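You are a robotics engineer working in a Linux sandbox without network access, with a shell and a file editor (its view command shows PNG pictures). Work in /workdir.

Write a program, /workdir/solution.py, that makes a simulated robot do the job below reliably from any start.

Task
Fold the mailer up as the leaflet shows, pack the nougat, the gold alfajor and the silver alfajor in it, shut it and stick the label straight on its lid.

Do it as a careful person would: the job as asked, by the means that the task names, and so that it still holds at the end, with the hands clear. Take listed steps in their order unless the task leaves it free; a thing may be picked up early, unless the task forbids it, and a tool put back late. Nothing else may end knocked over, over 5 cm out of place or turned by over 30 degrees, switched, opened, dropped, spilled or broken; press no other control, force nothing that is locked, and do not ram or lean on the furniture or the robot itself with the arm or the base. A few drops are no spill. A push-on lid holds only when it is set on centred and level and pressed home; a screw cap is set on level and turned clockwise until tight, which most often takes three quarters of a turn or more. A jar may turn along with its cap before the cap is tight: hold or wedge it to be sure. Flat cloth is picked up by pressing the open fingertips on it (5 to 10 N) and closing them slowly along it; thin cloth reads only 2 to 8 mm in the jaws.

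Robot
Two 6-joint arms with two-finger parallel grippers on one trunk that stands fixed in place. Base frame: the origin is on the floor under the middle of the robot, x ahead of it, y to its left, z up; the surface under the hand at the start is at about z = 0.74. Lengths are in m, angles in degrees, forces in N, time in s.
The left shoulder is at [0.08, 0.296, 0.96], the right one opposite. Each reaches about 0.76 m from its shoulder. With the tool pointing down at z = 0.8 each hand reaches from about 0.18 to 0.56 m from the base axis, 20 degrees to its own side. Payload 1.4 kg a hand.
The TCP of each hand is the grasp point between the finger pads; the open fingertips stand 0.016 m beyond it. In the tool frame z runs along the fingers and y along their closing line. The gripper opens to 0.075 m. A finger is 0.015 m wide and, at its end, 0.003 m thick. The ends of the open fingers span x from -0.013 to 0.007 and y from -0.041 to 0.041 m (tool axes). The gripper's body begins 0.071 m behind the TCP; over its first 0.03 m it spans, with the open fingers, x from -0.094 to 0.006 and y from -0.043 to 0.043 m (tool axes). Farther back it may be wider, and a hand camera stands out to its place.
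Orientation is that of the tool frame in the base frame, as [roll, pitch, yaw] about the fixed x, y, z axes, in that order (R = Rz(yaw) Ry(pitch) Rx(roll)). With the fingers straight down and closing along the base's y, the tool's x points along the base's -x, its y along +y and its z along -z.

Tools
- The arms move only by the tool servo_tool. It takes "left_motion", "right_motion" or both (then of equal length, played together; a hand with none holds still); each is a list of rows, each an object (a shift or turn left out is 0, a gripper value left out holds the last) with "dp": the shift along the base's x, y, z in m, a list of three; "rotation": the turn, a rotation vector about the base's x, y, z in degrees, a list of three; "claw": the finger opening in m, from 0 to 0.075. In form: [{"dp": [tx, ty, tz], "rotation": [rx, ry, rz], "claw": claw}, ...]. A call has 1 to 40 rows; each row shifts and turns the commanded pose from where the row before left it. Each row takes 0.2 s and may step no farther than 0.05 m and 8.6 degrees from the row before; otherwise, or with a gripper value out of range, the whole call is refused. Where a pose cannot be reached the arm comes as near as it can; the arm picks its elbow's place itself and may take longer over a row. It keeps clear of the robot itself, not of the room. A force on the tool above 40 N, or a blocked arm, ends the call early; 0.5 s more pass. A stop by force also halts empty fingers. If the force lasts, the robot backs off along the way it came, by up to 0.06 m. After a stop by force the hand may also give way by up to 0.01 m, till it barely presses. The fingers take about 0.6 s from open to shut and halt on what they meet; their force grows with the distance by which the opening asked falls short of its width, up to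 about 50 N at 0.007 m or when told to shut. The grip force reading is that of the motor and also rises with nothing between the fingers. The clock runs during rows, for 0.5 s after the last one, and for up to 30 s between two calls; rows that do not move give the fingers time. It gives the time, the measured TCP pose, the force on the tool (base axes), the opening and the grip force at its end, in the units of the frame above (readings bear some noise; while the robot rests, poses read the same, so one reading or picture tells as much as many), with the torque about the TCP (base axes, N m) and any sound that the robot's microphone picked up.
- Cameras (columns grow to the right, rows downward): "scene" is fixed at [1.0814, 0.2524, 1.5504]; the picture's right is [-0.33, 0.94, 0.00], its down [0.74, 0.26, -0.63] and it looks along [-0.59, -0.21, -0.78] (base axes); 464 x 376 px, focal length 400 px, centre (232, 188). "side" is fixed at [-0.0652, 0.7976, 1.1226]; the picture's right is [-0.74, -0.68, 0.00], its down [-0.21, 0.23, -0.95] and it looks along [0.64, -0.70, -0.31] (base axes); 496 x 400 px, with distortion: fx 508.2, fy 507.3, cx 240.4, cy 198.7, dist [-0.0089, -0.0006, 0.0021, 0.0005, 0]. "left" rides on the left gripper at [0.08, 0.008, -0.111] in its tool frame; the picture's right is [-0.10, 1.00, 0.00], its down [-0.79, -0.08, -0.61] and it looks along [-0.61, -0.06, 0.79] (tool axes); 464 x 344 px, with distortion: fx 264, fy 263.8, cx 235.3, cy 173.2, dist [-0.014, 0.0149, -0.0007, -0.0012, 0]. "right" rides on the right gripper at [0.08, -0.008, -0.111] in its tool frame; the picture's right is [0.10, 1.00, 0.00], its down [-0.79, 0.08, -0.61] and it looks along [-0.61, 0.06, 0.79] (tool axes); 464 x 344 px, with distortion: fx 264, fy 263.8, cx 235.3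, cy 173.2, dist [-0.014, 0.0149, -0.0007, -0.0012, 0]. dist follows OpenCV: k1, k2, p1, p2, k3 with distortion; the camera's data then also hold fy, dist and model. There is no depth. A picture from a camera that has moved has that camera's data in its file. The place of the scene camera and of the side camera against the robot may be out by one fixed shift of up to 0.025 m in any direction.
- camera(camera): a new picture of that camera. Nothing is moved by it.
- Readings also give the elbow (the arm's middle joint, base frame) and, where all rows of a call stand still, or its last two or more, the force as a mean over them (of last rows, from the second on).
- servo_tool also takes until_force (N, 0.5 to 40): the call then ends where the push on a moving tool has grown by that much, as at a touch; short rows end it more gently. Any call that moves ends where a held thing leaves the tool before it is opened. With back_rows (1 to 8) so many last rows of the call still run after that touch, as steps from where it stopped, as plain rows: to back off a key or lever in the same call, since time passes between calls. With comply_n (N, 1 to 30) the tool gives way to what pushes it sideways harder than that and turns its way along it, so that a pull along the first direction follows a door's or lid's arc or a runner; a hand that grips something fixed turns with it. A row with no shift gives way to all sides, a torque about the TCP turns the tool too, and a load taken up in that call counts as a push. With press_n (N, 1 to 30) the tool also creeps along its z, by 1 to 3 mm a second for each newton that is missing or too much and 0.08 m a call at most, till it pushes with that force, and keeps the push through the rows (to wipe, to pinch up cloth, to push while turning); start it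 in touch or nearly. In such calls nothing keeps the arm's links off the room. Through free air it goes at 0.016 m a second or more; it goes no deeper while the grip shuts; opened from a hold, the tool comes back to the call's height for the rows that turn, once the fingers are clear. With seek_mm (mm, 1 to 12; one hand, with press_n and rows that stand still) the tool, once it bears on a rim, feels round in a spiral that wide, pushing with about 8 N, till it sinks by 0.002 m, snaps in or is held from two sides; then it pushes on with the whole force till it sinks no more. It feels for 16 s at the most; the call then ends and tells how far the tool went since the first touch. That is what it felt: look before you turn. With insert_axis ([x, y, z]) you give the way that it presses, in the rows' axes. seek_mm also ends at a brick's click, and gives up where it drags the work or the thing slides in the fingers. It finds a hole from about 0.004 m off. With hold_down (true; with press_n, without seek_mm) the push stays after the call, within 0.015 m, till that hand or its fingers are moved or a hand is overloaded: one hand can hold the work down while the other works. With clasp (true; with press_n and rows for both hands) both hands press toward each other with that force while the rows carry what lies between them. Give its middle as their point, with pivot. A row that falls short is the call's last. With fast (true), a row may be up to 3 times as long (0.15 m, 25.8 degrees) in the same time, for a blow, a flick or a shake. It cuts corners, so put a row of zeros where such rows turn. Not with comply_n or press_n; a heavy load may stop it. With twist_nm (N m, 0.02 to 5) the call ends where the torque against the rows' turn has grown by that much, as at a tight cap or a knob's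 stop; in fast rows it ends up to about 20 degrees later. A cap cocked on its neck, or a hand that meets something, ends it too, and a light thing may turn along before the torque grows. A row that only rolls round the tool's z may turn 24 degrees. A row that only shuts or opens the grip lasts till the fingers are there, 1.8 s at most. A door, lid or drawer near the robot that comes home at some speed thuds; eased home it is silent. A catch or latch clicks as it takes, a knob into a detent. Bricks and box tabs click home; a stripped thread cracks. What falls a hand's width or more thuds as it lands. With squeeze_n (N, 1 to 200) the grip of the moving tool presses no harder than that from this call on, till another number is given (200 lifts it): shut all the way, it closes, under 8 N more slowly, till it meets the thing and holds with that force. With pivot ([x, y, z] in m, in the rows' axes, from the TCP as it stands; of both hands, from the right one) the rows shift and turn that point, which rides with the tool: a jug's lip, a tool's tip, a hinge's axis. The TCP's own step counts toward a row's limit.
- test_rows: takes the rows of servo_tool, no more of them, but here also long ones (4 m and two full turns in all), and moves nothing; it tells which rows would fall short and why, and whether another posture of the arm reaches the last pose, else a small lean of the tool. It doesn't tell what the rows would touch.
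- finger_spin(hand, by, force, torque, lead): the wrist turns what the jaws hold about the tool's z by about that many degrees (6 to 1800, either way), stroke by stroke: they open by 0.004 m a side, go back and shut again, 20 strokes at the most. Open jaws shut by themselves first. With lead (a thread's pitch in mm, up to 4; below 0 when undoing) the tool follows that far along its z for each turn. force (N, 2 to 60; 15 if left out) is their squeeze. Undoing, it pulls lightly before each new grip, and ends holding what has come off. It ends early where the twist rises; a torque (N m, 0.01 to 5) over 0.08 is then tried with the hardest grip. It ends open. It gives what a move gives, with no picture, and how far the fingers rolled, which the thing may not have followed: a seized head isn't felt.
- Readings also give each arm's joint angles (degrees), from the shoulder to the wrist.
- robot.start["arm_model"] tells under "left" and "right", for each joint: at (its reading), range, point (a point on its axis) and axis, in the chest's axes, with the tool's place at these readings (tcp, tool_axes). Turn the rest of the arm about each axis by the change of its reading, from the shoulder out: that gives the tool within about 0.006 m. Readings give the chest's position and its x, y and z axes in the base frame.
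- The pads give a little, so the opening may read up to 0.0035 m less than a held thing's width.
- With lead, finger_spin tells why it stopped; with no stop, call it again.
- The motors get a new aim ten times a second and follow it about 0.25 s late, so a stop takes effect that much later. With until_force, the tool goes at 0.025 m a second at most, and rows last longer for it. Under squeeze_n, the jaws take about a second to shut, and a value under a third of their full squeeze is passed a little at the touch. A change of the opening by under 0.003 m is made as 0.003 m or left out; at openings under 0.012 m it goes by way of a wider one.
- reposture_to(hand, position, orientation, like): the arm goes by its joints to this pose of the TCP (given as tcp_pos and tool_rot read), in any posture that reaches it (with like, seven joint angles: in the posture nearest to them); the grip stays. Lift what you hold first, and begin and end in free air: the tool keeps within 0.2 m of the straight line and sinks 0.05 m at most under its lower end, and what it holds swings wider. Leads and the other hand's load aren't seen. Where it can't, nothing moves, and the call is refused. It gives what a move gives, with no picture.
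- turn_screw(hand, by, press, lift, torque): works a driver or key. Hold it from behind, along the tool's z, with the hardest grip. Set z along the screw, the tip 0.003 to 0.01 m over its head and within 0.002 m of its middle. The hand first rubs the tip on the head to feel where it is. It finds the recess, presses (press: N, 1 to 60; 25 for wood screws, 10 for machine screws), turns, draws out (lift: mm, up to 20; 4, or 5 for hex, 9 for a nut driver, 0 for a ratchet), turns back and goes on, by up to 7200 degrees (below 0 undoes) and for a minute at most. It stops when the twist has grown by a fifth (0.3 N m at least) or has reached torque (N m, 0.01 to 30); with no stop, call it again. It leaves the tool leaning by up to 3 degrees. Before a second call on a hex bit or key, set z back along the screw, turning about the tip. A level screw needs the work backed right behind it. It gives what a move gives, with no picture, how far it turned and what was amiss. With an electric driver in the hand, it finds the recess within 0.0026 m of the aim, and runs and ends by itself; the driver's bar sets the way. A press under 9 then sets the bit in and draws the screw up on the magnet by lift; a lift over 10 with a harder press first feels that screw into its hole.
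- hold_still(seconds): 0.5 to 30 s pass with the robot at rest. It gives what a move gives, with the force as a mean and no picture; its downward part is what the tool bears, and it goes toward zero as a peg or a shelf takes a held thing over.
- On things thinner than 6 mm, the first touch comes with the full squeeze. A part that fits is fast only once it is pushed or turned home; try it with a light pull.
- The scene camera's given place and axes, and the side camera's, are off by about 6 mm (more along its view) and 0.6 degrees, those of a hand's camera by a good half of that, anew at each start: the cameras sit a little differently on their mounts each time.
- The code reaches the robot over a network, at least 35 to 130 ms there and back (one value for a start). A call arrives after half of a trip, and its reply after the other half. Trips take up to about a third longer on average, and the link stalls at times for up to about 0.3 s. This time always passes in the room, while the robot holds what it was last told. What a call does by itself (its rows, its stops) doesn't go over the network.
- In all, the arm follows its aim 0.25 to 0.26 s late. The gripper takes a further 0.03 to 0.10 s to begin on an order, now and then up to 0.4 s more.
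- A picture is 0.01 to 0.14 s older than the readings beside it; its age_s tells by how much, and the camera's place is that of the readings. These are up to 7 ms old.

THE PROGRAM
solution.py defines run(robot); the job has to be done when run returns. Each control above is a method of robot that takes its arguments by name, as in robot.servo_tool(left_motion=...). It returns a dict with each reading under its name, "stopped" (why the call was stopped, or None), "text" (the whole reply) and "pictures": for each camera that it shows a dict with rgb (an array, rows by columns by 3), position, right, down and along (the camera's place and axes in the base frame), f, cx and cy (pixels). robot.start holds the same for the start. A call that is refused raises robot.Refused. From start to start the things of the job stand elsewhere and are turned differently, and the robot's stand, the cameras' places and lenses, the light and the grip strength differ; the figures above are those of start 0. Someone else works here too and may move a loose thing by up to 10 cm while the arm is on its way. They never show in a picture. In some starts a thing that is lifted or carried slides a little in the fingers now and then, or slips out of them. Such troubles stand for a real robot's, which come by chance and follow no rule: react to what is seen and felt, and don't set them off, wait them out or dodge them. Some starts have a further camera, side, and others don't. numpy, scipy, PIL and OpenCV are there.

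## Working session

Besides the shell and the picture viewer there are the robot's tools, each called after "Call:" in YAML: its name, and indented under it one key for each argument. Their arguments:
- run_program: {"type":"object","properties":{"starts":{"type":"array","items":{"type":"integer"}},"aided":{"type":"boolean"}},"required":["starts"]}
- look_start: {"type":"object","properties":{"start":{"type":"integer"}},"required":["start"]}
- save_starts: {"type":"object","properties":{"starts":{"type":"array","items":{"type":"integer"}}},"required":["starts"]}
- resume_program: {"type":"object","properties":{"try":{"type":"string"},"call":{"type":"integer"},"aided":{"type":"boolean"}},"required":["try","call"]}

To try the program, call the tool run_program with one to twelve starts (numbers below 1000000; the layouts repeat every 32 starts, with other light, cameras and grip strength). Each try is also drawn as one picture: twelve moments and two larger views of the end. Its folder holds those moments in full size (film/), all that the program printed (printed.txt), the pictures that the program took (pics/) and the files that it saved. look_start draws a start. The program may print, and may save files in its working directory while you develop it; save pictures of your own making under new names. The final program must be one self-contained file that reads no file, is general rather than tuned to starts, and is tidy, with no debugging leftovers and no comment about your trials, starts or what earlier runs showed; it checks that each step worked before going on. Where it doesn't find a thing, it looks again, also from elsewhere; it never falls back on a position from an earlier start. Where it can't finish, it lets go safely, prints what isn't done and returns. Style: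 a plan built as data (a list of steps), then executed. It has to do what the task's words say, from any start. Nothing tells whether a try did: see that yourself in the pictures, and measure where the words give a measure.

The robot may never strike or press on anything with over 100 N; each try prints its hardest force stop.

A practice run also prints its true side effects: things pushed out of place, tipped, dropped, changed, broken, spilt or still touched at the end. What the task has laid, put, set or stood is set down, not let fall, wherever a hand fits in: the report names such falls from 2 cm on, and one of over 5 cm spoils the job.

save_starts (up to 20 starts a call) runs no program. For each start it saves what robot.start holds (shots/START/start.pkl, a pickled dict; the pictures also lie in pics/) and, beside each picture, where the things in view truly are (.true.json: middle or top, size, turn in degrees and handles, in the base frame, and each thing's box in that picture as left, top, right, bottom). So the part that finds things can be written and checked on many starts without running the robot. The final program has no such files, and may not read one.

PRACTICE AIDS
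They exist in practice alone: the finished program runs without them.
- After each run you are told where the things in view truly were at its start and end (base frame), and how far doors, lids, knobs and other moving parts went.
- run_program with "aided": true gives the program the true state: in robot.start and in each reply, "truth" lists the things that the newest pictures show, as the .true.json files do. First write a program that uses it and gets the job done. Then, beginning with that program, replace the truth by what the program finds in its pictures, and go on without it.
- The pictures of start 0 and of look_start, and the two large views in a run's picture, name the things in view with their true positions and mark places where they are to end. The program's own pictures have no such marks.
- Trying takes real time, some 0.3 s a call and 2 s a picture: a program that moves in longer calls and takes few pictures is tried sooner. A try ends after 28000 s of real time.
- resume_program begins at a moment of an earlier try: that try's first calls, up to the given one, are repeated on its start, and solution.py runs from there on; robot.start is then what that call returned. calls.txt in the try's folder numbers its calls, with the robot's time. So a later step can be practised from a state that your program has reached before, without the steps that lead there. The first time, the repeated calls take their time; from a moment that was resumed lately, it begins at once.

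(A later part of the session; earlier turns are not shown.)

```bash
cd /workdir && ./final.sh && grep -n -E "#dev|trace\(|show_|print\(" solution.py; sed -n 1,30p solution.py; cp solution.py /tmp/final_v1.py
```

```text
undefined set()
unused []
unread attrs []
2918 lines False
41:    return cv2.Rodrigues(np.ascontiguousarray(r))[0].ravel() if np.trace(r) < 2.99 else \
2816:            print(f"The label lies {abs(askew):.0f} degrees askew.")
2913:        print(f"Stopped, as {trouble}. Not done: {'; '.join(name for name, _ in stages)}.")
2917:        print(f"The hands are not parked, as {trouble}.")
import copy
import itertools
import math
from collections import namedtuple

import cv2
import numpy as np
from scipy.ndimage import maximum_filter, uniform_filter
from scipy.optimize import least_squares
from scipy.spatial import cKDTree
from scipy.spatial.transform import Rotation

# ---------------------------------------------------------------- geometry

EX, EY, EZ = np.eye(3)


def vec(*a):
    return np.array(a, float)


def unit(v):
    v = np.asarray(v, float)
    return v / max(np.linalg.norm(v), 1e-12)


def skew(v):
    return np.array([[0, -v[2], v[1]], [v[2], 0, -v[0]], [-v[1], v[0], 0]])
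```

Call:
run_program:
  starts: [1012,1013,1014,1015,1016,1017,1018,1019,1020,1021,1022,1023]

```text
start 1012: the program ran to its end; ended at 1349 s after 725 calls; force stops 0; side effects: none; picture: runs/081_start1012/film.png
truly, at the start (base frame, m): mailer middle [0.447, 0.111, 0.741], turned -82.0 degrees; nougat middle [0.761, 0.306, 0.748], turned 86.0 degrees; mailer inside top [0.451, 0.112, 0.743], turned -82.0 degrees; gold alfajor middle [0.499, -0.255, 0.749], turned -48.0 degrees; silver alfajor middle [0.558, -0.404, 0.749], turned -18.0 degrees; label middle [0.591, -0.221, 0.815], turned -80.0 degrees; mailer front wall middle [0.358, 0.099, 0.741], turned to -0.0 degrees (shut 90.0, open 0.0); mailer right front ear middle [0.374, -0.004, 0.741], turned to -0.0 degrees (shut 90.0, open 0.0); mailer left front ear middle [0.344, 0.202, 0.741], turned to -0.0 degrees (shut 90.0, open 0.0); mailer right outer wall middle [0.464, -0.007, 0.741], turned to -0.0 degrees (shut 90.0, open 0.0); mailer left outer wall middle [0.43, 0.23, 0.741], turned to -0.0 degrees (shut 90.0, open 0.0); mailer right wall top middle [0.47, -0.047, 0.741], turned to 0.0 degrees (shut 90.0, open 0.0); mailer left wall top middle [0.425, 0.27, 0.741], turned to 0.0 degrees (shut 90.0, open 0.0); mailer back wall middle [0.537, 0.124, 0.741], turned to -0.0 degrees (shut 90.0, open 0.0); mailer right inner wall middle [0.475, -0.086, 0.741], turned to 0.0 degrees (shut 90.0, open 0.0); mailer right back ear middle [0.55, 0.021, 0.741], turned to 0.0 degrees (shut 90.0, open 0.0)
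truly, at the end (base frame, m): mailer middle [0.427, 0.0, 0.741], turned -93.0 degrees; nougat middle [0.427, -0.038, 0.751], turned -7.0 degrees; mailer inside top [0.431, 0.0, 0.743], turned -93.0 degrees; gold alfajor middle [0.429, 0.021, 0.752], turned -118.0 degrees; silver alfajor middle [0.427, 0.02, 0.77], turned -45.0 degrees; label middle [0.421, -0.014, 0.814], turned -93.0 degrees; mailer right wall top middle [0.423, -0.08, 0.815], turned to 87.6 degrees (shut 90.0, open 0.0); mailer right front ear middle [0.393, -0.078, 0.777], turned to 89.5 degrees (shut 90.0, open 0.0); mailer left wall top middle [0.43, 0.081, 0.815], turned to 89.7 degrees (shut 90.0, open 0.0); mailer right outer wall middle [0.423, -0.083, 0.778], turned to 89.6 degrees (shut 90.0, open 0.0); mailer left front ear middle [0.4, 0.082, 0.777], turned to 89.5 degrees (shut 90.0, open 0.0); mailer right inner wall middle [0.423, -0.076, 0.779], turned to 91.9 degrees (shut 90.0, open 0.0); mailer right lid wing middle [0.426, -0.072, 0.785], turned to 89.2 degrees (shut 90.0, open 0.0); mailer left outer wall middle [0.43, 0.084, 0.778], turned to 89.6 degrees (shut 90.0, open 0.0); mailer right back ear middle [0.452, -0.081, 0.776], turned to 89.5 degrees (shut 90.0, open 0.0); mailer left inner wall middle [0.43, 0.077, 0.779], turned to 89.8 degrees (shut 90.0, open 0.0)
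truly, parts that move: mailer front wall turns from 90 (shut) to 0 (open) degrees: -0 at the start, -0 to 136.3 on the way, 89.3 at the end; mailer right front ear turns from 90 (shut) to 0 (open) degrees: -0 at the start, -2.2 to 141.3 on the way, 89.5 at the end; mailer left front ear turns from 90 (shut) to 0 (open) degrees: -0 at the start, -2.2 to 140 on the way, 89.5 at the end; mailer right outer wall turns from 90 (shut) to 0 (open) degrees: -0 at the start, -2 to 90.3 on the way, 89.6 at the end; mailer left outer wall turns from 90 (shut) to 0 (open) degrees: -0 at the start, -0 to 90.2 on the way, 89.6 at the end; mailer right wall top turns from 90 (shut) to 0 (open) degrees: 0 at the start, -0.5 to 90.8 on the way, 87.6 at the end; mailer left wall top turns from 90 (shut) to 0 (open) degrees: 0 at the start, -0.1 to 98 on the way, 89.7 at the end; mailer back wall turns from 90 (shut) to 0 (open) degrees: -0 at the start, -0.5 to 91 on the way, 91 at the end

start 1013: the program ran to its end; ended at 1308 s after 689 calls; force stops 0; side effects: none; picture: runs/081_start1013/film.png
truly, at the start (base frame, m): mailer middle [0.389, 0.141, 0.741], turned -81.0 degrees; nougat middle [0.506, 0.378, 0.748], turned -137.0 degrees; mailer inside top [0.393, 0.141, 0.743], turned -81.0 degrees; gold alfajor middle [0.318, -0.111, 0.749], turned 126.0 degrees; silver alfajor middle [0.412, -0.214, 0.749], turned 103.0 degrees; label middle [0.495, -0.212, 0.815], turned -98.0 degrees; mailer front wall middle [0.3, 0.126, 0.741], turned to -0.0 degrees (shut 90.0, open 0.0); steel spout middle [0.291, -0.625, 0.764], turned -90.0 degrees; mailer left front ear middle [0.285, 0.229, 0.741], turned to -0.0 degrees (shut 90.0, open 0.0);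 soda charger middle [0.4, -0.605, 0.78], turned -90.0 degrees; mailer right front ear middle [0.318, 0.024, 0.741], turned to -0.0 degrees (shut 90.0, open 0.0); mailer left outer wall middle [0.37, 0.259, 0.741], turned to -0.0 degrees (shut 90.0, open 0.0); mailer right outer wall middle [0.408, 0.022, 0.741], turned to -0.0 degrees (shut 90.0, open 0.0); mailer left wall top middle [0.364, 0.299, 0.741], turned to 0.0 degrees (shut 90.0, open 0.0); white filler sleeve middle [0.4, -0.66, 0.779], turned -90.0 degrees; mailer back wall middle [0.479, 0.155, 0.741], turned to -0.0 degrees (shut 90.0, open 0.0)
truly, at the end (base frame, m): mailer middle [0.421, 0.005, 0.741], turned -99.0 degrees; nougat middle [0.413, -0.032, 0.751], turned 165.0 degrees; mailer inside top [0.425, 0.005, 0.743], turned -99.0 degrees; gold alfajor middle [0.429, 0.027, 0.752], turned 60.0 degrees; silver alfajor middle [0.43, 0.026, 0.77], turned 102.0 degrees; label middle [0.422, -0.013, 0.814], turned -99.0 degrees; steel spout middle [0.291, -0.625, 0.764], turned -90.0 degrees; soda charger middle [0.4, -0.605, 0.78], turned -90.0 degrees; mailer left wall top middle [0.433, 0.085, 0.815], turned to 89.8 degrees (shut 90.0, open 0.0); mailer left front ear middle [0.403, 0.089, 0.777], turned to 89.5 degrees (shut 90.0, open 0.0); mailer right wall top middle [0.409, -0.074, 0.815], turned to 88.8 degrees (shut 90.0, open 0.0); mailer left outer wall middle [0.434, 0.088, 0.778], turned to 89.6 degrees (shut 90.0, open 0.0); mailer right front ear middle [0.379, -0.069, 0.777], turned to 89.5 degrees (shut 90.0, open 0.0); mailer left inner wall middle [0.433, 0.081, 0.779], turned to 89.6 degrees (shut 90.0, open 0.0); label feeder middle [0.536, -0.218, 0.777], turned -98.0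 degrees; mailer left lid wing middle [0.434, 0.077, 0.785], turned to 89.2 degrees (shut 90.0, open 0.0)
truly, parts that move: mailer front wall turns from 90 (shut) to 0 (open) degrees: -0 at the start, -0 to 138.1 on the way, 89.3 at the end; mailer left front ear turns from 90 (shut) to 0 (open) degrees: -0 at the start, -4.5 to 139.8 on the way, 89.5 at the end; mailer right front ear turns from 90 (shut) to 0 (open) degrees: -0 at the start, -4.5 to 140.8 on the way, 89.5 at the end; mailer left outer wall turns from 90 (shut) to 0 (open) degrees: -0 at the start, -0.1 to 90.3 on the way, 89.6 at the end; mailer right outer wall turns from 90 (shut) to 0 (open) degrees: -0 at the start, -2.2 to 90.4 on the way, 89.6 at the end; mailer left wall top turns from 90 (shut) to 0 (open) degrees: 0 at the start, 0 to 98 on the way, 89.8 at the end; mailer back wall turns from 90 (shut) to 0 (open) degrees: -0 at the start, -1.3 to 91 on the way, 91 at the end; mailer right wall top turns from 90 (shut) to 0 (open) degrees: 0 at the start, -0.3 to 91.4 on the way, 88.8 at the end

start 1014: the program ran to its end; ended at 1308 s after 714 calls; force stops 2, the hardest at 41 N; side effects: none; picture: runs/081_start1014/film.png
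truly, at the start (base frame, m): mailer middle [0.374, 0.069, 0.741], turned -98.0 degrees; nougat middle [0.532, 0.27, 0.748], turned -6.0 degrees; mailer inside top [0.378, 0.069, 0.743], turned -98.0 degrees; gold alfajor middle [0.347, -0.328, 0.749], turned -133.0 degrees; silver alfajor middle [0.531, -0.203, 0.749], turned -132.0 degrees; label middle [0.453, -0.353, 0.815], turned -89.0 degrees; mailer right inner wall middle [0.346, -0.128, 0.741], turned to 0.0 degrees (shut 90.0, open 0.0); mailer right wall top middle [0.352, -0.089, 0.741], turned to 0.0 degrees (shut 90.0, open 0.0); mailer front wall middle [0.285, 0.082, 0.741], turned to -0.0 degrees (shut 90.0, open 0.0); mailer right front ear middle [0.271, -0.021, 0.741], turned to -0.0 degrees (shut 90.0, open 0.0); mailer right outer wall middle [0.357, -0.049, 0.741], turned to -0.0 degrees (shut 90.0, open 0.0); mailer left front ear middle [0.3, 0.185, 0.741], turned to -0.0 degrees (shut 90.0, open 0.0); mailer right back ear middle [0.448, -0.046, 0.741], turned to 0.0 degrees (shut 90.0, open 0.0); mailer left outer wall middle [0.391, 0.188, 0.741], turned to -0.0 degrees (shut 90.0, open 0.0); mailer back wall middle [0.464, 0.057, 0.741], turned to -0.0 degrees (shut 90.0, open 0.0); mailer left wall top middle [0.396, 0.228, 0.741], turned to 0.0 degrees (shut 90.0, open 0.0)
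truly, at the end (base frame, m): mailer middle [0.439, 0.026, 0.741], turned -89.0 degrees; nougat middle [0.442, -0.011, 0.751], turned -4.0 degrees; mailer inside top [0.443, 0.026, 0.743], turned -89.0 degrees; gold alfajor middle [0.443, 0.048, 0.752], turned -75.0 degrees; silver alfajor middle [0.442, 0.046, 0.77], turned -144.0 degrees; label middle [0.441, 0.006, 0.814], turned -88.0 degrees; label feeder middle [0.493, -0.353, 0.777], turned -89.0 degrees; mailer left wall top middle [0.438, 0.106, 0.815], turned to 88.4 degrees (shut 90.0, open 0.0); mailer left front ear middle [0.408, 0.106, 0.777], turned to 89.5 degrees (shut 90.0, open 0.0); mailer left outer wall middle [0.438, 0.11, 0.778], turned to 89.6 degrees (shut 90.0, open 0.0); mailer right wall top middle [0.44, -0.054, 0.815], turned to 88.2 degrees (shut 90.0, open 0.0); mailer left inner wall middle [0.438, 0.103, 0.779], turned to 91.0 degrees (shut 90.0, open 0.0); mailer left lid wing middle [0.441, 0.099, 0.785], turned to 89.2 degrees (shut 90.0, open 0.0); mailer right front ear middle [0.41, -0.054, 0.777], turned to 89.5 degrees (shut 90.0, open 0.0); mailer left back ear middle [0.468, 0.107, 0.776], turned to 89.5 degrees (shut 90.0, open 0.0); mailer right outer wall middle [0.44, -0.057, 0.778], turned to 89.6 degrees (shut 90.0, open 0.0)
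truly, parts that move: mailer right inner wall turns from 90 (shut) to 0 (open) degrees: 0 at the start, -0.2 to 116.6 on the way, 91.2 at the end; mailer right wall top turns from 90 (shut) to 0 (open) degrees: 0 at the start, -0.4 to 91.7 on the way, 88.2 at the end; mailer front wall turns from 90 (shut) to 0 (open) degrees: -0 at the start, -0 to 138.5 on the way, 89.3 at the end; mailer right front ear turns from 90 (shut) to 0 (open) degrees: -0 at the start, -5 to 141.5 on the way, 89.5 at the end; mailer right outer wall turns from 90 (shut) to 0 (open) degrees: -0 at the start, -0.8 to 90.3 on the way, 89.6 at the end; mailer left front ear turns from 90 (shut) to 0 (open) degrees: -0 at the start, -5 to 140.2 on the way, 89.5 at the end; mailer right back ear turns from 90 (shut) to 0 (open) degrees: 0 at the start, 0 to 141.9 on the way, 89.5 at the end; mailer left outer wall turns from 90 (shut) to 0 (open) degrees: -0 at the start, -0 to 90.3 on the way, 89.6 at the end

start 1015: the program ran to its end; ended at 1299 s after 706 calls; force stops 0; side effects: none; picture: runs/081_start1015/film.png
truly, at the start (base frame, m): mailer middle [0.327, 0.048, 0.741], turned -93.0 degrees; nougat middle [0.598, 0.192, 0.748], turned 104.0 degrees; mailer inside top [0.331, 0.048, 0.743], turned -93.0 degrees; gold alfajor middle [0.266, -0.229, 0.749], turned -15.0 degrees; silver alfajor middle [0.409, -0.44, 0.749], turned -127.0 degrees; label middle [0.36, -0.267, 0.815], turned -71.0 degrees; mailer front wall middle [0.237, 0.052, 0.741], turned to -0.0 degrees (shut 90.0, open 0.0); mailer left front ear middle [0.243, 0.156, 0.741], turned to -0.0 degrees (shut 90.0, open 0.0); label feeder middle [0.398, -0.254, 0.777], turned -71.0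 degrees; mailer left outer wall middle [0.333, 0.168, 0.741], turned to -0.0 degrees (shut 90.0, open 0.0); mailer right front ear middle [0.234, -0.052, 0.741], turned to -0.0 degrees (shut 90.0, open 0.0); mailer left wall top middle [0.335, 0.208, 0.741], turned to 0.0 degrees (shut 90.0, open 0.0); mailer back wall middle [0.418, 0.044, 0.741], turned to -0.0 degrees (shut 90.0, open 0.0); mailer right outer wall middle [0.322, -0.072, 0.741], turned to -0.0 degrees (shut 90.0, open 0.0); mailer right inner wall middle [0.318, -0.151, 0.741], turned to 0.0 degrees (shut 90.0, open 0.0); mailer left back ear middle [0.421, 0.148, 0.741], turned to 0.0 degrees (shut 90.0, open 0.0)
truly, at the end (base frame, m): mailer middle [0.474, -0.004, 0.741], turned -97.0 degrees; nougat middle [0.473, -0.047, 0.751], turned 166.0 degrees; mailer inside top [0.478, -0.004, 0.743], turned -97.0 degrees; gold alfajor middle [0.476, 0.013, 0.752], turned -81.0 degrees; silver alfajor middle [0.476, 0.014, 0.77], turned -132.0 degrees; label middle [0.47, -0.02, 0.814], turned -100.0 degrees; label feeder middle [0.398, -0.254, 0.777], turned -71.0 degrees; mailer right wall top middle [0.465, -0.083, 0.815], turned to 87.6 degrees (shut 90.0, open 0.0); mailer right front ear middle [0.435, -0.08, 0.777], turned to 89.5 degrees (shut 90.0, open 0.0); mailer right outer wall middle [0.465, -0.087, 0.778], turned to 89.6 degrees (shut 90.0, open 0.0); mailer left wall top middle [0.483, 0.076, 0.815], turned to 90.0 degrees (shut 90.0, open 0.0); mailer left front ear middle [0.453, 0.079, 0.777], turned to 89.5 degrees (shut 90.0, open 0.0); mailer right inner wall middle [0.465, -0.079, 0.779], turned to 91.8 degrees (shut 90.0, open 0.0); mailer right lid wing middle [0.468,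 -0.076, 0.785], turned to 89.2 degrees (shut 90.0, open 0.0); mailer right back ear middle [0.494, -0.087, 0.776], turned to 89.5 degrees (shut 90.0, open 0.0); mailer left outer wall middle [0.484, 0.079, 0.778], turned to 89.6 degrees (shut 90.0, open 0.0)
truly, parts that move: mailer front wall turns from 90 (shut) to 0 (open) degrees: -0 at the start, -0 to 138.6 on the way, 89.3 at the end; mailer left front ear turns from 90 (shut) to 0 (open) degrees: -0 at the start, -5.2 to 140.2 on the way, 89.5 at the end; mailer left outer wall turns from 90 (shut) to 0 (open) degrees: -0 at the start, -0.7 to 90.3 on the way, 89.6 at the end; mailer right front ear turns from 90 (shut) to 0 (open) degrees: -0 at the start, -5.2 to 141.4 on the way, 89.5 at the end; mailer left wall top turns from 90 (shut) to 0 (open) degrees: 0 at the start, 0 to 98.1 on the way, 90 at the end; mailer back wall turns from 90 (shut) to 0 (open) degrees: -0 at the start, -0.5 to 91 on the way, 91 at the end; mailer right outer wall turns from 90 (shut) to 0 (open) degrees: -0 at the start, -2.1 to 90.3 on the way, 89.6 at the end; mailer right inner wall turns from 90 (shut) to 0 (open) degrees: 0 at the start, 0 to 114.2 on the way, 91.8 at the end

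start 1016: the program ran to its end; ended at 1328 s after 753 calls; force stops 0; side effects: none; picture: runs/081_start1016/film.png
truly, at the start (base frame, m): mailer middle [0.422, 0.068, 0.741], turned -68.0 degrees; nougat middle [0.505, 0.338, 0.748], turned -120.0 degrees; mailer inside top [0.426, 0.069, 0.743], turned -68.0 degrees; gold alfajor middle [0.363, -0.21, 0.749], turned 10.0 degrees; silver alfajor middle [0.452, -0.371, 0.749], turned -89.0 degrees; label middle [0.476, -0.239, 0.815], turned -107.0 degrees; mailer left front ear middle [0.301, 0.131, 0.741], turned to -0.0 degrees (shut 90.0, open 0.0); mailer front wall middle [0.338, 0.034, 0.741], turned to -0.0 degrees (shut 90.0, open 0.0); label feeder middle [0.515, -0.251, 0.777], turned -107.0 degrees; mailer left outer wall middle [0.377, 0.179, 0.741], turned to -0.0 degrees (shut 90.0, open 0.0); mailer left wall top middle [0.363, 0.216, 0.741], turned to 0.0 degrees (shut 90.0, open 0.0); mailer right front ear middle [0.378, -0.062, 0.741], turned to -0.0 degrees (shut 90.0, open 0.0); mailer right inner wall middle [0.496, -0.117, 0.741], turned to 0.0 degrees (shut 90.0, open 0.0); mailer right wall top middle [0.481, -0.081, 0.741], turned to 0.0 degrees (shut 90.0, open 0.0); mailer left inner wall middle [0.348, 0.252, 0.741], turned to 0.0 degrees (shut 90.0, open 0.0); mailer left back ear middle [0.466, 0.197, 0.741], turned to 0.0 degrees (shut 90.0, open 0.0)
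truly, at the end (base frame, m): mailer middle [0.438, 0.003, 0.741], turned -94.0 degrees; nougat middle [0.44, -0.035, 0.751], turned 169.0 degrees; mailer inside top [0.442, 0.002, 0.743], turned -94.0 degrees; gold alfajor middle [0.442, 0.025, 0.752], turned 48.0 degrees; silver alfajor middle [0.44, 0.022, 0.77], turned -100.0 degrees; label middle [0.438, -0.012, 0.814], turned -97.0 degrees; label feeder middle [0.515, -0.251, 0.777], turned -107.0 degrees; mailer right wall top middle [0.433, -0.077, 0.815], turned to 87.3 degrees (shut 90.0, open 0.0); mailer left wall top middle [0.443, 0.083, 0.815], turned to 81.4 degrees (shut 90.0, open 0.0); mailer left front ear middle [0.413, 0.085, 0.777], turned to 89.5 degrees (shut 90.0, open 0.0); mailer right front ear middle [0.403, -0.075, 0.777], turned to 89.5 degrees (shut 90.0, open 0.0); soda charger middle [0.4, -0.655, 0.78], turned -90.0 degrees; mailer right outer wall middle [0.433, -0.081, 0.778], turned to 89.6 degrees (shut 90.0, open 0.0); mailer left outer wall middle [0.444, 0.086, 0.778], turned to 89.7 degrees (shut 90.0, open 0.0); mailer right inner wall middle [0.433, -0.074, 0.779], turned to 92.1 degrees (shut 90.0, open 0.0); mailer left inner wall middle [0.443, 0.079, 0.78], turned to 98.0 degrees (shut 90.0, open 0.0)
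truly, parts that move: mailer left front ear turns from 90 (shut) to 0 (open) degrees: -0 at the start, -3.6 to 140.3 on the way, 89.5 at the end; mailer front wall turns from 90 (shut) to 0 (open) degrees: -0 at the start, -0 to 137.6 on the way, 89.3 at the end; mailer left outer wall turns from 90 (shut) to 0 (open) degrees: -0 at the start, -0.1 to 90.3 on the way, 89.7 at the end; mailer left wall top turns from 90 (shut) to 0 (open) degrees: 0 at the start, 0 to 98.9 on the way, 81.4 at the end; mailer right front ear turns from 90 (shut) to 0 (open) degrees: -0 at the start, -3.6 to 141.1 on the way, 89.5 at the end; mailer right inner wall turns from 90 (shut) to 0 (open) degrees: 0 at the start, 0 to 122.4 on the way, 92.1 at the end; mailer right wall top turns from 90 (shut) to 0 (open) degrees: 0 at the start, -0.1 to 90.7 on the way, 87.3 at the end; mailer left inner wall turns from 90 (shut) to 0 (open) degrees: 0 at the start, -0.1 to 106.9 on the way, 98 at the end

start 1017: the program ran to its end; ended at 1306 s after 714 calls; force stops 0; side effects: none; picture: runs/081_start1017/film.png
truly, at the start (base frame, m): mailer middle [0.445, 0.123, 0.741], turned -103.0 degrees; nougat middle [0.623, 0.349, 0.748], turned 5.0 degrees; mailer inside top [0.449, 0.122, 0.743], turned -103.0 degrees; gold alfajor middle [0.339, -0.178, 0.749], turned 89.0 degrees; silver alfajor middle [0.463, -0.38, 0.749], turned -162.0 degrees; label middle [0.536, -0.152, 0.815], turned -89.0 degrees; mailer right inner wall middle [0.4, -0.071, 0.741], turned to 0.0 degrees (shut 90.0, open 0.0); mailer right wall top middle [0.409, -0.033, 0.741], turned to 0.0 degrees (shut 90.0, open 0.0); mailer right front ear middle [0.335, 0.042, 0.741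], turned to -0.0 degrees (shut 90.0, open 0.0); mailer right outer wall middle [0.418, 0.006, 0.741], turned to -0.0 degrees (shut 90.0, open 0.0); mailer right back ear middle [0.508, 0.002, 0.741], turned to 0.0 degrees (shut 90.0, open 0.0); label feeder middle [0.576, -0.151, 0.777], turned -89.0 degrees; mailer left front ear middle [0.382, 0.245, 0.741], turned to -0.0 degrees (shut 90.0, open 0.0); mailer front wall middle [0.357, 0.144, 0.741], turned to -0.0 degrees (shut 90.0, open 0.0); mailer left inner wall middle [0.491, 0.317, 0.741], turned to 0.0 degrees (shut 90.0, open 0.0); mailer right lid wing middle [0.597, -0.014, 0.741], turned to 0.0 degrees (shut 90.0, open 0.0)
truly, at the end (base frame, m): mailer middle [0.43, 0.0, 0.741], turned -95.0 degrees; nougat middle [0.426, -0.04, 0.751], turned -10.0 degrees; mailer inside top [0.434, 0.0, 0.743], turned -95.0 degrees; gold alfajor middle [0.435, 0.02, 0.752], turned 154.0 degrees; silver alfajor middle [0.435, 0.021, 0.77], turned 173.0 degrees; label middle [0.427, -0.015, 0.814], turned -98.0 degrees; mailer left wall top middle [0.436, 0.08, 0.815], turned to 89.6 degrees (shut 90.0, open 0.0); mailer right wall top middle [0.423, -0.08, 0.815], turned to 87.5 degrees (shut 90.0, open 0.0); mailer left front ear middle [0.406, 0.083, 0.777], turned to 89.5 degrees (shut 90.0, open 0.0); mailer right front ear middle [0.393, -0.077, 0.777], turned to 89.5 degrees (shut 90.0, open 0.0); mailer left outer wall middle [0.436, 0.084, 0.778], turned to 89.6 degrees (shut 90.0, open 0.0); mailer right outer wall middle [0.423, -0.083, 0.778], turned to 89.6 degrees (shut 90.0, open 0.0); mailer left inner wall middle [0.436, 0.076, 0.779], turned to 89.8 degrees (shut 90.0, open 0.0); mailer left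 lid wing middle [0.438, 0.072, 0.785], turned to 89.2 degrees (shut 90.0, open 0.0); mailer right inner wall middle [0.423, -0.076, 0.779], turned to 91.9 degrees (shut 90.0, open 0.0); mailer right lid wing middle [0.426, -0.072, 0.785], turned to 89.2 degrees (shut 90.0, open 0.0)
truly, parts that move: mailer right inner wall turns from 90 (shut) to 0 (open) degrees: 0 at the start, 0 to 119.3 on the way, 91.9 at the end; mailer right wall top turns from 90 (shut) to 0 (open) degrees: 0 at the start, -0.2 to 91.2 on the way, 87.5 at the end; mailer right front ear turns from 90 (shut) to 0 (open) degrees: -0 at the start, -5.7 to 141.3 on the way, 89.5 at the end; mailer right outer wall turns from 90 (shut) to 0 (open) degrees: -0 at the start, -2.3 to 90.3 on the way, 89.6 at the end; mailer right back ear turns from 90 (shut) to 0 (open) degrees: 0 at the start, 0 to 141.7 on the way, 89.5 at the end; mailer left front ear turns from 90 (shut) to 0 (open) degrees: -0 at the start, -5.7 to 140.5 on the way, 89.5 at the end; mailer front wall turns from 90 (shut) to 0 (open) degrees: -0 at the start, -0 to 138.9 on the way, 89.3 at the end; mailer left inner wall turns from 90 (shut) to 0 (open) degrees: 0 at the start, -0.1 to 109.6 on the way, 89.8 at the end

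start 1018: the program ran to its end; ended at 1271 s after 663 calls; force stops 0; side effects: none; picture: runs/081_start1018/film.png
truly, at the start (base frame, m): mailer middle [0.378, -0.025, 0.741], turned -88.0 degrees; nougat middle [0.663, 0.164, 0.748], turned -3.0 degrees; mailer inside top [0.382, -0.025, 0.743], turned -88.0 degrees; gold alfajor middle [0.507, -0.224, 0.749], turned 39.0 degrees; silver alfajor middle [0.401, -0.293, 0.749], turned -174.0 degrees; label middle [0.413, -0.413, 0.815], turned -82.0 degrees; mailer front wall middle [0.288, -0.028, 0.741], turned to -0.0 degrees (shut 90.0, open 0.0); mailer right inner wall middle [0.384, -0.224, 0.741], turned to 0.0 degrees (shut 90.0, open 0.0); mailer right wall top middle [0.383, -0.185, 0.741], turned to 0.0 degrees (shut 90.0, open 0.0); mailer left front ear middle [0.285, 0.076, 0.741], turned to -0.0 degrees (shut 90.0, open 0.0); mailer right outer wall middle [0.381, -0.145, 0.741], turned to -0.0 degrees (shut 90.0, open 0.0); mailer right front ear middle [0.292, -0.132, 0.741], turned to -0.0 degrees (shut 90.0, open 0.0); mailer left outer wall middle [0.374, 0.095, 0.741], turned to -0.0 degrees (shut 90.0, open 0.0); mailer left wall top middle [0.373, 0.135, 0.741], turned to 0.0 degrees (shut 90.0, open 0.0); mailer right back ear middle [0.47, -0.126, 0.741], turned to 0.0 degrees (shut 90.0, open 0.0); mailer left inner wall middle [0.372, 0.174, 0.741], turned to 0.0 degrees (shut 90.0, open 0.0)
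truly, at the end (base frame, m): mailer middle [0.422, -0.005, 0.741], turned -95.0 degrees; nougat middle [0.421, -0.044, 0.751], turned -9.0 degrees; mailer inside top [0.426, -0.005, 0.743], turned -95.0 degrees; gold alfajor middle [0.426, 0.014, 0.752], turned 31.0 degrees; silver alfajor middle [0.425, 0.015, 0.77], turned -96.0 degrees; label middle [0.425, -0.025, 0.814], turned -95.0 degrees; label feeder middle [0.453, -0.407, 0.777], turned -82.0 degrees; mailer right wall top middle [0.416, -0.085, 0.815], turned to 87.6 degrees (shut 90.0, open 0.0); mailer right front ear middle [0.386, -0.082, 0.777], turned to 89.5 degrees (shut 90.0, open 0.0); mailer right outer wall middle [0.416, -0.088, 0.778], turned to 89.6 degrees (shut 90.0, open 0.0); mailer right inner wall middle [0.416, -0.081, 0.779], turned to 91.8 degrees (shut 90.0, open 0.0); mailer right lid wing middle [0.419, -0.077, 0.785], turned to 89.2 degrees (shut 90.0, open 0.0); mailer left wall top middle [0.429, 0.075, 0.815], turned to 90.3 degrees (shut 90.0, open 0.0); mailer right back ear middle [0.445, -0.087, 0.776], turned to 89.5 degrees (shut 90.0, open 0.0); mailer left front ear middle [0.399, 0.078, 0.777], turned to 89.5 degrees (shut 90.0, open 0.0); mailer left outer wall middle [0.429, 0.079, 0.778], turned to 89.6 degrees (shut 90.0, open 0.0)
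truly, parts that move: mailer front wall turns from 90 (shut) to 0 (open) degrees: -0 at the start, -0 to 140.1 on the way, 89.3 at the end; mailer right inner wall turns from 90 (shut) to 0 (open) degrees: 0 at the start, 0 to 112.1 on the way, 91.8 at the end; mailer right wall top turns from 90 (shut) to 0 (open) degrees: 0 at the start, -0.2 to 91.4 on the way, 87.6 at the end; mailer left front ear turns from 90 (shut) to 0 (open) degrees: -0 at the start, -7.2 to 140.2 on the way, 89.5 at the end; mailer right outer wall turns from 90 (shut) to 0 (open) degrees: -0 at the start, -2.6 to 90.3 on the way, 89.6 at the end; mailer right front ear turns from 90 (shut) to 0 (open) degrees: -0 at the start, -7.2 to 141.8 on the way, 89.5 at the end; mailer left outer wall turns from 90 (shut) to 0 (open) degrees: -0 at the start, -0 to 90.3 on the way, 89.6 at the end; mailer left wall top turns from 90 (shut) to 0 (open) degrees: 0 at the start, 0 to 98.7 on the way, 90.3 at the end

start 1019: the program ran to its end; ended at 1278 s after 686 calls; force stops 0; side effects: none; picture: runs/081_start1019/film.png
truly, at the start (base frame, m): mailer middle [0.429, 0.095, 0.741], turned -100.0 degrees; nougat middle [0.636, 0.274, 0.748], turned -107.0 degrees; mailer inside top [0.433, 0.094, 0.743], turned -100.0 degrees; gold alfajor middle [0.37, -0.239, 0.749], turned 115.0 degrees; silver alfajor middle [0.588, -0.135, 0.749], turned -43.0 degrees; label middle [0.478, -0.348, 0.815], turned -71.0 degrees; mailer front wall middle [0.34, 0.11, 0.741], turned to -0.0 degrees (shut 90.0, open 0.0); mailer left front ear middle [0.358, 0.212, 0.741], turned to -0.0 degrees (shut 90.0, open 0.0); mailer right front ear middle [0.324, 0.007, 0.741],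 turned to -0.0 degrees (shut 90.0, open 0.0); mailer left outer wall middle [0.449, 0.213, 0.741], turned to -0.0 degrees (shut 90.0, open 0.0); mailer left wall top middle [0.456, 0.253, 0.741], turned to 0.0 degrees (shut 90.0, open 0.0); mailer right outer wall middle [0.409, -0.023, 0.741], turned to -0.0 degrees (shut 90.0, open 0.0); mailer back wall middle [0.518, 0.08, 0.741], turned to -0.0 degrees (shut 90.0, open 0.0); mailer left inner wall middle [0.462, 0.291, 0.741], turned to 0.0 degrees (shut 90.0, open 0.0); mailer right wall top middle [0.402, -0.063, 0.741], turned to 0.0 degrees (shut 90.0, open 0.0); mailer left back ear middle [0.534, 0.183, 0.741], turned to 0.0 degrees (shut 90.0, open 0.0)
truly, at the end (base frame, m): mailer middle [0.429, 0.008, 0.741], turned -93.0 degrees; nougat middle [0.435, -0.033, 0.751], turned -4.0 degrees; mailer inside top [0.433, 0.007, 0.743], turned -93.0 degrees; gold alfajor middle [0.436, 0.027, 0.752], turned 159.0 degrees; silver alfajor middle [0.435, 0.028, 0.77], turned -71.0 degrees; label middle [0.441, -0.009, 0.814], turned -94.0 degrees; label feeder middle [0.516, -0.334, 0.777], turned -71.0 degrees; mailer left wall top middle [0.433, 0.088, 0.814], turned to 90.8 degrees (shut 90.0, open 0.0); mailer right wall top middle [0.424, -0.073, 0.815], turned to 87.2 degrees (shut 90.0, open 0.0); mailer left front ear middle [0.402, 0.089, 0.777], turned to 89.5 degrees (shut 90.0, open 0.0); mailer right front ear middle [0.394, -0.071, 0.777], turned to 89.5 degrees (shut 90.0, open 0.0); mailer left outer wall middle [0.433, 0.091, 0.778], turned to 89.6 degrees (shut 90.0, open 0.0); mailer right outer wall middle [0.424, -0.076, 0.778], turned to 89.6 degrees (shut 90.0, open 0.0); mailer left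 inner wall middle [0.432, 0.084, 0.778], turned to 88.7 degrees (shut 90.0, open 0.0); mailer left lid wing middle [0.434, 0.08, 0.785], turned to 89.2 degrees (shut 90.0, open 0.0); mailer right inner wall middle [0.425, -0.069, 0.779], turned to 92.2 degrees (shut 90.0, open 0.0)
truly, parts that move: mailer front wall turns from 90 (shut) to 0 (open) degrees: -0 at the start, -0 to 139 on the way, 89.3 at the end; mailer left front ear turns from 90 (shut) to 0 (open) degrees: -0 at the start, -5.8 to 139.8 on the way, 89.5 at the end; mailer right front ear turns from 90 (shut) to 0 (open) degrees: -0 at the start, -5.8 to 141.6 on the way, 89.5 at the end; mailer left outer wall turns from 90 (shut) to 0 (open) degrees: -0 at the start, -0.1 to 90.1 on the way, 89.6 at the end; mailer left wall top turns from 90 (shut) to 0 (open) degrees: 0 at the start, 0 to 99.3 on the way, 90.8 at the end; mailer right outer wall turns from 90 (shut) to 0 (open) degrees: -0 at the start, -1.8 to 90.4 on the way, 89.6 at the end; mailer back wall turns from 90 (shut) to 0 (open) degrees: -0 at the start, -0.5 to 91 on the way, 91 at the end; mailer left inner wall turns from 90 (shut) to 0 (open) degrees: 0 at the start, 0 to 111.3 on the way, 88.7 at the end

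start 1020: the program ran to its end; ended at 1263 s after 727 calls; force stops 2, the hardest at 40 N; side effects: none; picture: runs/081_start1020/film.png
truly, at the start (base frame, m): mailer middle [0.431, 0.168, 0.741], turned -85.0 degrees; nougat middle [0.769, 0.27, 0.748], turned -37.0 degrees; mailer inside top [0.435, 0.168, 0.743], turned -85.0 degrees; gold alfajor middle [0.335, -0.093, 0.749], turned -82.0 degrees; silver alfajor middle [0.504, -0.117, 0.749], turned 147.0 degrees; label middle [0.414, -0.252, 0.815], turned -100.0 degrees; mailer front wall middle [0.341, 0.16, 0.741], turned to -0.0 degrees (shut 90.0, open 0.0); mailer left front ear middle [0.333, 0.264, 0.741], turned to -0.0 degrees (shut 90.0, open 0.0); mailer left outer wall middle [0.42, 0.288, 0.741], turned to -0.0 degrees (shut 90.0, open 0.0); mailer right front ear middle [0.352, 0.056, 0.741], turned to -0.0 degrees (shut 90.0, open 0.0); mailer left wall top middle [0.416, 0.327, 0.741], turned to 0.0 degrees (shut 90.0, open 0.0); mailer back wall middle [0.521, 0.176, 0.741], turned to -0.0 degrees (shut 90.0, open 0.0); mailer right outer wall middle [0.442, 0.049, 0.741], turned to -0.0 degrees (shut 90.0, open 0.0); mailer left back ear middle [0.51, 0.28, 0.741], turned to 0.0 degrees (shut 90.0, open 0.0); mailer left inner wall middle [0.413, 0.366, 0.741], turned to 0.0 degrees (shut 90.0, open 0.0); steel spout middle [0.291, -0.625, 0.764], turned -90.0 degrees
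truly, at the end (base frame, m): mailer middle [0.418, -0.097, 0.741], turned -109.0 degrees; nougat middle [0.404, -0.141, 0.751], turned -24.0 degrees; mailer inside top [0.422, -0.099, 0.743], turned -109.0 degrees; gold alfajor middle [0.426, -0.076, 0.752], turned -47.0 degrees; silver alfajor middle [0.43, -0.076, 0.77], turned 22.0 degrees; label middle [0.414, -0.252, 0.815], turned -100.0 degrees; mailer right lid wing middle [0.42, -0.185, 0.867], turned to 68.1 degrees (shut 90.0, open 0.0); mailer right wall top middle [0.392, -0.173, 0.815], turned to 86.9 degrees (shut 90.0, open 0.0); label feeder middle [0.453, -0.259, 0.777], turned -100.0 degrees; mailer right outer wall middle [0.391, -0.176, 0.778], turned to 89.9 degrees (shut 90.0, open 0.0); mailer right front ear middle [0.363, -0.163, 0.777], turned to 89.5 degrees (shut 90.0, open 0.0); mailer right inner wall middle [0.393, -0.169, 0.779], turned to 92.5 degrees (shut 90.0, open 0.0); mailer tuck flap middle [0.446, -0.107, 0.938], turned to 56.8 degrees (shut 90.0, open 0.0); mailer right back ear middle [0.42, -0.183, 0.777], turned to 89.5 degrees (shut 90.0, open 0.0); mailer lid middle [0.471, -0.116, 0.867], turned to -0.6 degrees (shut 90.0, open 0.0); soda charger middle [0.4, -0.605, 0.78], turned -90.0 degrees
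truly, parts that move: mailer front wall turns from 90 (shut) to 0 (open) degrees: -0 at the start, -0 to 137.1 on the way, 89.7 at the end; mailer left front ear turns from 90 (shut) to 0 (open) degrees: -0 at the start, -3 to 139.6 on the way, 89.5 at the end; mailer left outer wall turns from 90 (shut) to 0 (open) degrees: -0 at the start, -0.4 to 90.3 on the way, 89.7 at the end; mailer right front ear turns from 90 (shut) to 0 (open) degrees: -0 at the start, -3.2 to 141.1 on the way, 89.5 at the end; mailer left wall top turns from 90 (shut) to 0 (open) degrees: 0 at the start, 0 to 99.4 on the way, 81.8 at the end; mailer back wall turns from 90 (shut) to 0 (open) degrees: -0 at the start, -0.6 to 91 on the way, 89.4 at the end; mailer right outer wall turns from 90 (shut) to 0 (open) degrees: -0 at the start, -1.9 to 90.3 on the way, 89.9 at the end; mailer left back ear turns from 90 (shut) to 0 (open) degrees: 0 at the start, 0 to 141.5 on the way, 89.5 at the end
Stopped, as the step Shift did not work. Not done: lead the wings and the flap into the box and shut the lid; lay the label on the lid; press the label on.

start 1021: the program ran to its end; ended at 1352 s after 748 calls; force stops 0; side effects: none; picture: runs/081_start1021/film.png
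truly, at the start (base frame, m): mailer middle [0.374, 0.032, 0.741], turned -76.0 degrees; nougat middle [0.697, 0.188, 0.748], turned -164.0 degrees; mailer inside top [0.378, 0.033, 0.743], turned -76.0 degrees; gold alfajor middle [0.336, -0.422, 0.749], turned -115.0 degrees; silver alfajor middle [0.284, -0.185, 0.749], turned 59.0 degrees; label middle [0.435, -0.279, 0.815], turned -66.0 degrees; label feeder middle [0.473, -0.263, 0.777], turned -66.0 degrees; mailer left inner wall middle [0.327, 0.226, 0.741], turned to 0.0 degrees (shut 90.0, open 0.0); mailer right inner wall middle [0.422, -0.161, 0.741], turned to 0.0 degrees (shut 90.0, open 0.0); mailer right front ear middle [0.313, -0.09, 0.741], turned to -0.0 degrees (shut 90.0, open 0.0); mailer right wall top middle [0.412, -0.123, 0.741], turned to 0.0 degrees (shut 90.0, open 0.0); mailer left wall top middle [0.336, 0.188, 0.741], turned to 0.0 degrees (shut 90.0, open 0.0); mailer right outer wall middle [0.403, -0.084, 0.741], turned to -0.0 degrees (shut 90.0, open 0.0); mailer left outer wall middle [0.346, 0.149, 0.741], turned to -0.0 degrees (shut 90.0, open 0.0); mailer left back ear middle [0.436, 0.155, 0.741], turned to 0.0 degrees (shut 90.0, open 0.0); mailer front wall middle [0.287, 0.011, 0.741], turned to -0.0 degrees (shut 90.0, open 0.0)
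truly, at the end (base frame, m): mailer middle [0.438, -0.008, 0.741], turned -93.0 degrees; nougat middle [0.437, -0.043, 0.751], turned 171.0 degrees; mailer inside top [0.442, -0.008, 0.743], turned -93.0 degrees; gold alfajor middle [0.446, 0.016, 0.752], turned -180.0 degrees; silver alfajor middle [0.445, 0.012, 0.77], turned -35.0 degrees; label middle [0.441, -0.026, 0.814], turned -96.0 degrees; label feeder middle [0.473, -0.263, 0.777], turned -66.0 degrees; mailer right wall top middle [0.433, -0.088, 0.814], turned to 92.0 degrees (shut 90.0, open 0.0); mailer left wall top middle [0.443, 0.072, 0.814], turned to 90.6 degrees (shut 90.0, open 0.0); mailer left front ear middle [0.413, 0.074, 0.777], turned to 89.5 degrees (shut 90.0, open 0.0); mailer right front ear middle [0.403, -0.086, 0.777], turned to 89.5 degrees (shut 90.0, open 0.0); mailer right outer wall middle [0.433, -0.092, 0.778], turned to 89.6 degrees (shut 90.0, open 0.0); mailer left outer wall middle [0.443, 0.075, 0.778], turned to 89.6 degrees (shut 90.0, open 0.0); mailer right inner wall middle [0.434, -0.084, 0.778], turned to 87.5 degrees (shut 90.0, open 0.0); mailer right lid wing middle [0.436, -0.081, 0.785], turned to 89.2 degrees (shut 90.0, open 0.0); mailer left inner wall middle [0.443, 0.068, 0.779], turned to 88.9 degrees (shut 90.0, open 0.0)
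truly, parts that move: mailer left inner wall turns from 90 (shut) to 0 (open) degrees: 0 at the start, -0.3 to 110.9 on the way, 88.9 at the end; mailer right inner wall turns from 90 (shut) to 0 (open) degrees: 0 at the start, 0 to 111.6 on the way, 87.5 at the end; mailer right front ear turns from 90 (shut) to 0 (open) degrees: -0 at the start, -6.8 to 141.3 on the way, 89.5 at the end; mailer right wall top turns from 90 (shut) to 0 (open) degrees: 0 at the start, -0.4 to 94.1 on the way, 92 at the end; mailer left wall top turns from 90 (shut) to 0 (open) degrees: 0 at the start, -0.1 to 98.7 on the way, 90.6 at the end; mailer right outer wall turns from 90 (shut) to 0 (open) degrees: -0 at the start, -2 to 90.3 on the way, 89.6 at the end; mailer left outer wall turns from 90 (shut) to 0 (open) degrees: -0 at the start, -0 to 90.2 on the way, 89.6 at the end; mailer left back ear turns from 90 (shut) to 0 (open) degrees: 0 at the start, 0 to 141.3 on the way, 89.5 at the end

start 1022: the program ran to its end; ended at 1453 s after 745 calls; force stops 0; side effects: none; picture: runs/081_start1022/film.png
truly, at the start (base frame, m): mailer middle [0.463, -0.04, 0.741], turned -62.0 degrees; nougat middle [0.772, 0.15, 0.748], turned 73.0 degrees; mailer inside top [0.467, -0.038, 0.743], turned -62.0 degrees; gold alfajor middle [0.402, -0.321, 0.749], turned -95.0 degrees; silver alfajor middle [0.513, -0.478, 0.749], turned 34.0 degrees; label middle [0.563, -0.32, 0.815], turned -107.0 degrees; mailer left front ear middle [0.336, 0.01, 0.741], turned to -0.0 degrees (shut 90.0, open 0.0); mailer left wall top middle [0.388, 0.101, 0.741], turned to 0.0 degrees (shut 90.0, open 0.0); mailer left inner wall middle [0.37, 0.136, 0.741], turned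 to 0.0 degrees (shut 90.0, open 0.0); mailer left outer wall middle [0.407, 0.066, 0.741], turned to -0.0 degrees (shut 90.0, open 0.0); mailer front wall middle [0.384, -0.082, 0.741], turned to -0.0 degrees (shut 90.0, open 0.0); mailer left back ear middle [0.493, 0.094, 0.741], turned to 0.0 degrees (shut 90.0, open 0.0); mailer right front ear middle [0.434, -0.174, 0.741], turned to -0.0 degrees (shut 90.0, open 0.0); mailer back wall middle [0.543, 0.003, 0.741], turned to -0.0 degrees (shut 90.0, open 0.0); mailer right outer wall middle [0.52, -0.146, 0.741], turned to -0.0 degrees (shut 90.0, open 0.0); mailer left lid wing middle [0.575, 0.132, 0.741], turned to 0.0 degrees (shut 90.0, open 0.0)
truly, at the end (base frame, m): mailer middle [0.429, -0.004, 0.741], turned -97.0 degrees; nougat middle [0.425, -0.041, 0.751], turned 167.0 degrees; mailer inside top [0.433, -0.005, 0.743], turned -97.0 degrees; gold alfajor middle [0.437, 0.016, 0.752], turned -44.0 degrees; silver alfajor middle [0.43, 0.014, 0.77], turned 44.0 degrees; label middle [0.425, -0.021, 0.814], turned -100.0 degrees; mailer right wall top middle [0.419, -0.084, 0.815], turned to 89.3 degrees (shut 90.0, open 0.0); mailer left wall top middle [0.439, 0.075, 0.815], turned to 89.2 degrees (shut 90.0, open 0.0); mailer left front ear middle [0.409, 0.079, 0.777], turned to 89.5 degrees (shut 90.0, open 0.0); mailer right front ear middle [0.389, -0.08, 0.777], turned to 89.5 degrees (shut 90.0, open 0.0); mailer right outer wall middle [0.418, -0.087, 0.778], turned to 89.6 degrees (shut 90.0, open 0.0); mailer left outer wall middle [0.439, 0.079, 0.778], turned to 89.6 degrees (shut 90.0, open 0.0); mailer right inner wall middle [0.419, -0.08, 0.779], turned to 90.2 degrees (shut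 90.0, open 0.0); mailer right lid wing middle [0.422, -0.076, 0.785], turned to 89.2 degrees (shut 90.0, open 0.0); mailer left inner wall middle [0.438, 0.071, 0.779], turned to 90.2 degrees (shut 90.0, open 0.0); mailer left lid wing middle [0.44, 0.067, 0.785], turned to 89.2 degrees (shut 90.0, open 0.0)
truly, parts that move: mailer left front ear turns from 90 (shut) to 0 (open) degrees: -0 at the start, -2.5 to 140.9 on the way, 89.5 at the end; mailer left wall top turns from 90 (shut) to 0 (open) degrees: 0 at the start, -0.1 to 98.8 on the way, 89.2 at the end; mailer left inner wall turns from 90 (shut) to 0 (open) degrees: 0 at the start, -0.1 to 110.4 on the way, 90.2 at the end; mailer left outer wall turns from 90 (shut) to 0 (open) degrees: -0 at the start, -0.1 to 90.3 on the way, 89.6 at the end; mailer front wall turns from 90 (shut) to 0 (open) degrees: -0 at the start, -0 to 136.5 on the way, 89.3 at the end; mailer left back ear turns from 90 (shut) to 0 (open) degrees: 0 at the start, 0 to 141 on the way, 89.5 at the end; mailer right front ear turns from 90 (shut) to 0 (open) degrees: -0 at the start, -2.5 to 140.8 on the way, 89.5 at the end; mailer back wall turns from 90 (shut) to 0 (open) degrees: -0 at the start, -0.6 to 91.5 on the way, 91 at the end

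start 1023: the program ran to its end; ended at 1340 s after 718 calls; force stops 1, the hardest at 40 N; side effects: none; picture: runs/081_start1023/film.png
truly, at the start (base frame, m): mailer middle [0.434, 0.032, 0.741], turned -57.0 degrees; nougat middle [0.73, 0.266, 0.748], turned 61.0 degrees; mailer inside top [0.437, 0.034, 0.743], turned -57.0 degrees; gold alfajor middle [0.428, -0.188, 0.749], turned 112.0 degrees; silver alfajor middle [0.538, -0.401, 0.749], turned -139.0 degrees; label middle [0.533, -0.27, 0.815], turned -90.0 degrees; mailer left front ear middle [0.302, 0.07, 0.741], turned to -0.0 degrees (shut 90.0, open 0.0); mailer front wall middle [0.359, -0.018, 0.741], turned to -0.0 degrees (shut 90.0, open 0.0); mailer left outer wall middle [0.368, 0.132, 0.741], turned to -0.0 degrees (shut 90.0, open 0.0); mailer left wall top middle [0.346, 0.166, 0.741], turned to 0.0 degrees (shut 90.0, open 0.0); mailer left inner wall middle [0.324, 0.198, 0.741], turned to 0.0 degrees (shut 90.0, open 0.0); mailer left back ear middle [0.451, 0.168, 0.741], turned to 0.0 degrees (shut 90.0, open 0.0); mailer right front ear middle [0.417, -0.104, 0.741], turned to -0.0 degrees (shut 90.0, open 0.0); mailer back wall middle [0.51, 0.082, 0.741], turned to -0.0 degrees (shut 90.0, open 0.0); mailer right outer wall middle [0.5, -0.068, 0.741], turned to -0.0 degrees (shut 90.0, open 0.0); mailer right wall top middle [0.522, -0.101, 0.741], turned to 0.0 degrees (shut 90.0, open 0.0)
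truly, at the end (base frame, m): mailer middle [0.415, -0.017, 0.741], turned -96.0 degrees; nougat middle [0.409, -0.054, 0.751], turned -7.0 degrees; mailer inside top [0.419, -0.017, 0.743], turned -96.0 degrees; gold alfajor middle [0.417, 0.004, 0.752], turned 71.0 degrees; silver alfajor middle [0.421, 0.002, 0.77], turned -180.0 degrees; label middle [0.411, -0.03, 0.814], turned -99.0 degrees; mailer right wall top middle [0.406, -0.097, 0.815], turned to 87.0 degrees (shut 90.0, open 0.0); mailer left wall top middle [0.423, 0.063, 0.815], turned to 89.9 degrees (shut 90.0, open 0.0); mailer right front ear middle [0.376, -0.094, 0.777], turned to 89.5 degrees (shut 90.0, open 0.0); mailer left front ear middle [0.393, 0.066, 0.777], turned to 89.5 degrees (shut 90.0, open 0.0); mailer right outer wall middle [0.406, -0.1, 0.778], turned to 89.6 degrees (shut 90.0, open 0.0); mailer right inner wall middle [0.407, -0.093, 0.779], turned to 92.4 degrees (shut 90.0, open 0.0); mailer right lid wing middle [0.409, -0.089, 0.785], turned to 89.2 degrees (shut 90.0, open 0.0); mailer left outer wall middle [0.423, 0.066, 0.778], turned to 89.6 degrees (shut 90.0, open 0.0); mailer left inner wall middle [0.422, 0.059, 0.779], turned to 89.6 degrees (shut 90.0, open 0.0); mailer left lid wing middle [0.424, 0.055, 0.785], turned to 89.2 degrees (shut 90.0, open 0.0)
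truly, parts that move: mailer left front ear turns from 90 (shut) to 0 (open) degrees: -0 at the start, -6.6 to 140.8 on the way, 89.5 at the end; mailer front wall turns from 90 (shut) to 0 (open) degrees: -0 at the start, -0 to 139.5 on the way, 89.3 at the end; mailer left outer wall turns from 90 (shut) to 0 (open) degrees: -0 at the start, -0.1 to 90.3 on the way, 89.6 at the end; mailer left wall top turns from 90 (shut) to 0 (open) degrees: 0 at the start, 0 to 99.2 on the way, 89.9 at the end; mailer left inner wall turns from 90 (shut) to 0 (open) degrees: 0 at the start, 0 to 110.9 on the way, 89.6 at the end; mailer left back ear turns from 90 (shut) to 0 (open) degrees: 0 at the start, 0 to 141.8 on the way, 89.5 at the end; mailer right front ear turns from 90 (shut) to 0 (open) degrees: -0 at the start, -6.6 to 140.2 on the way, 89.5 at the end; mailer back wall turns from 90 (shut) to 0 (open) degrees: -0 at the start, -0.5 to 91.1 on the way, 91 at the end
```

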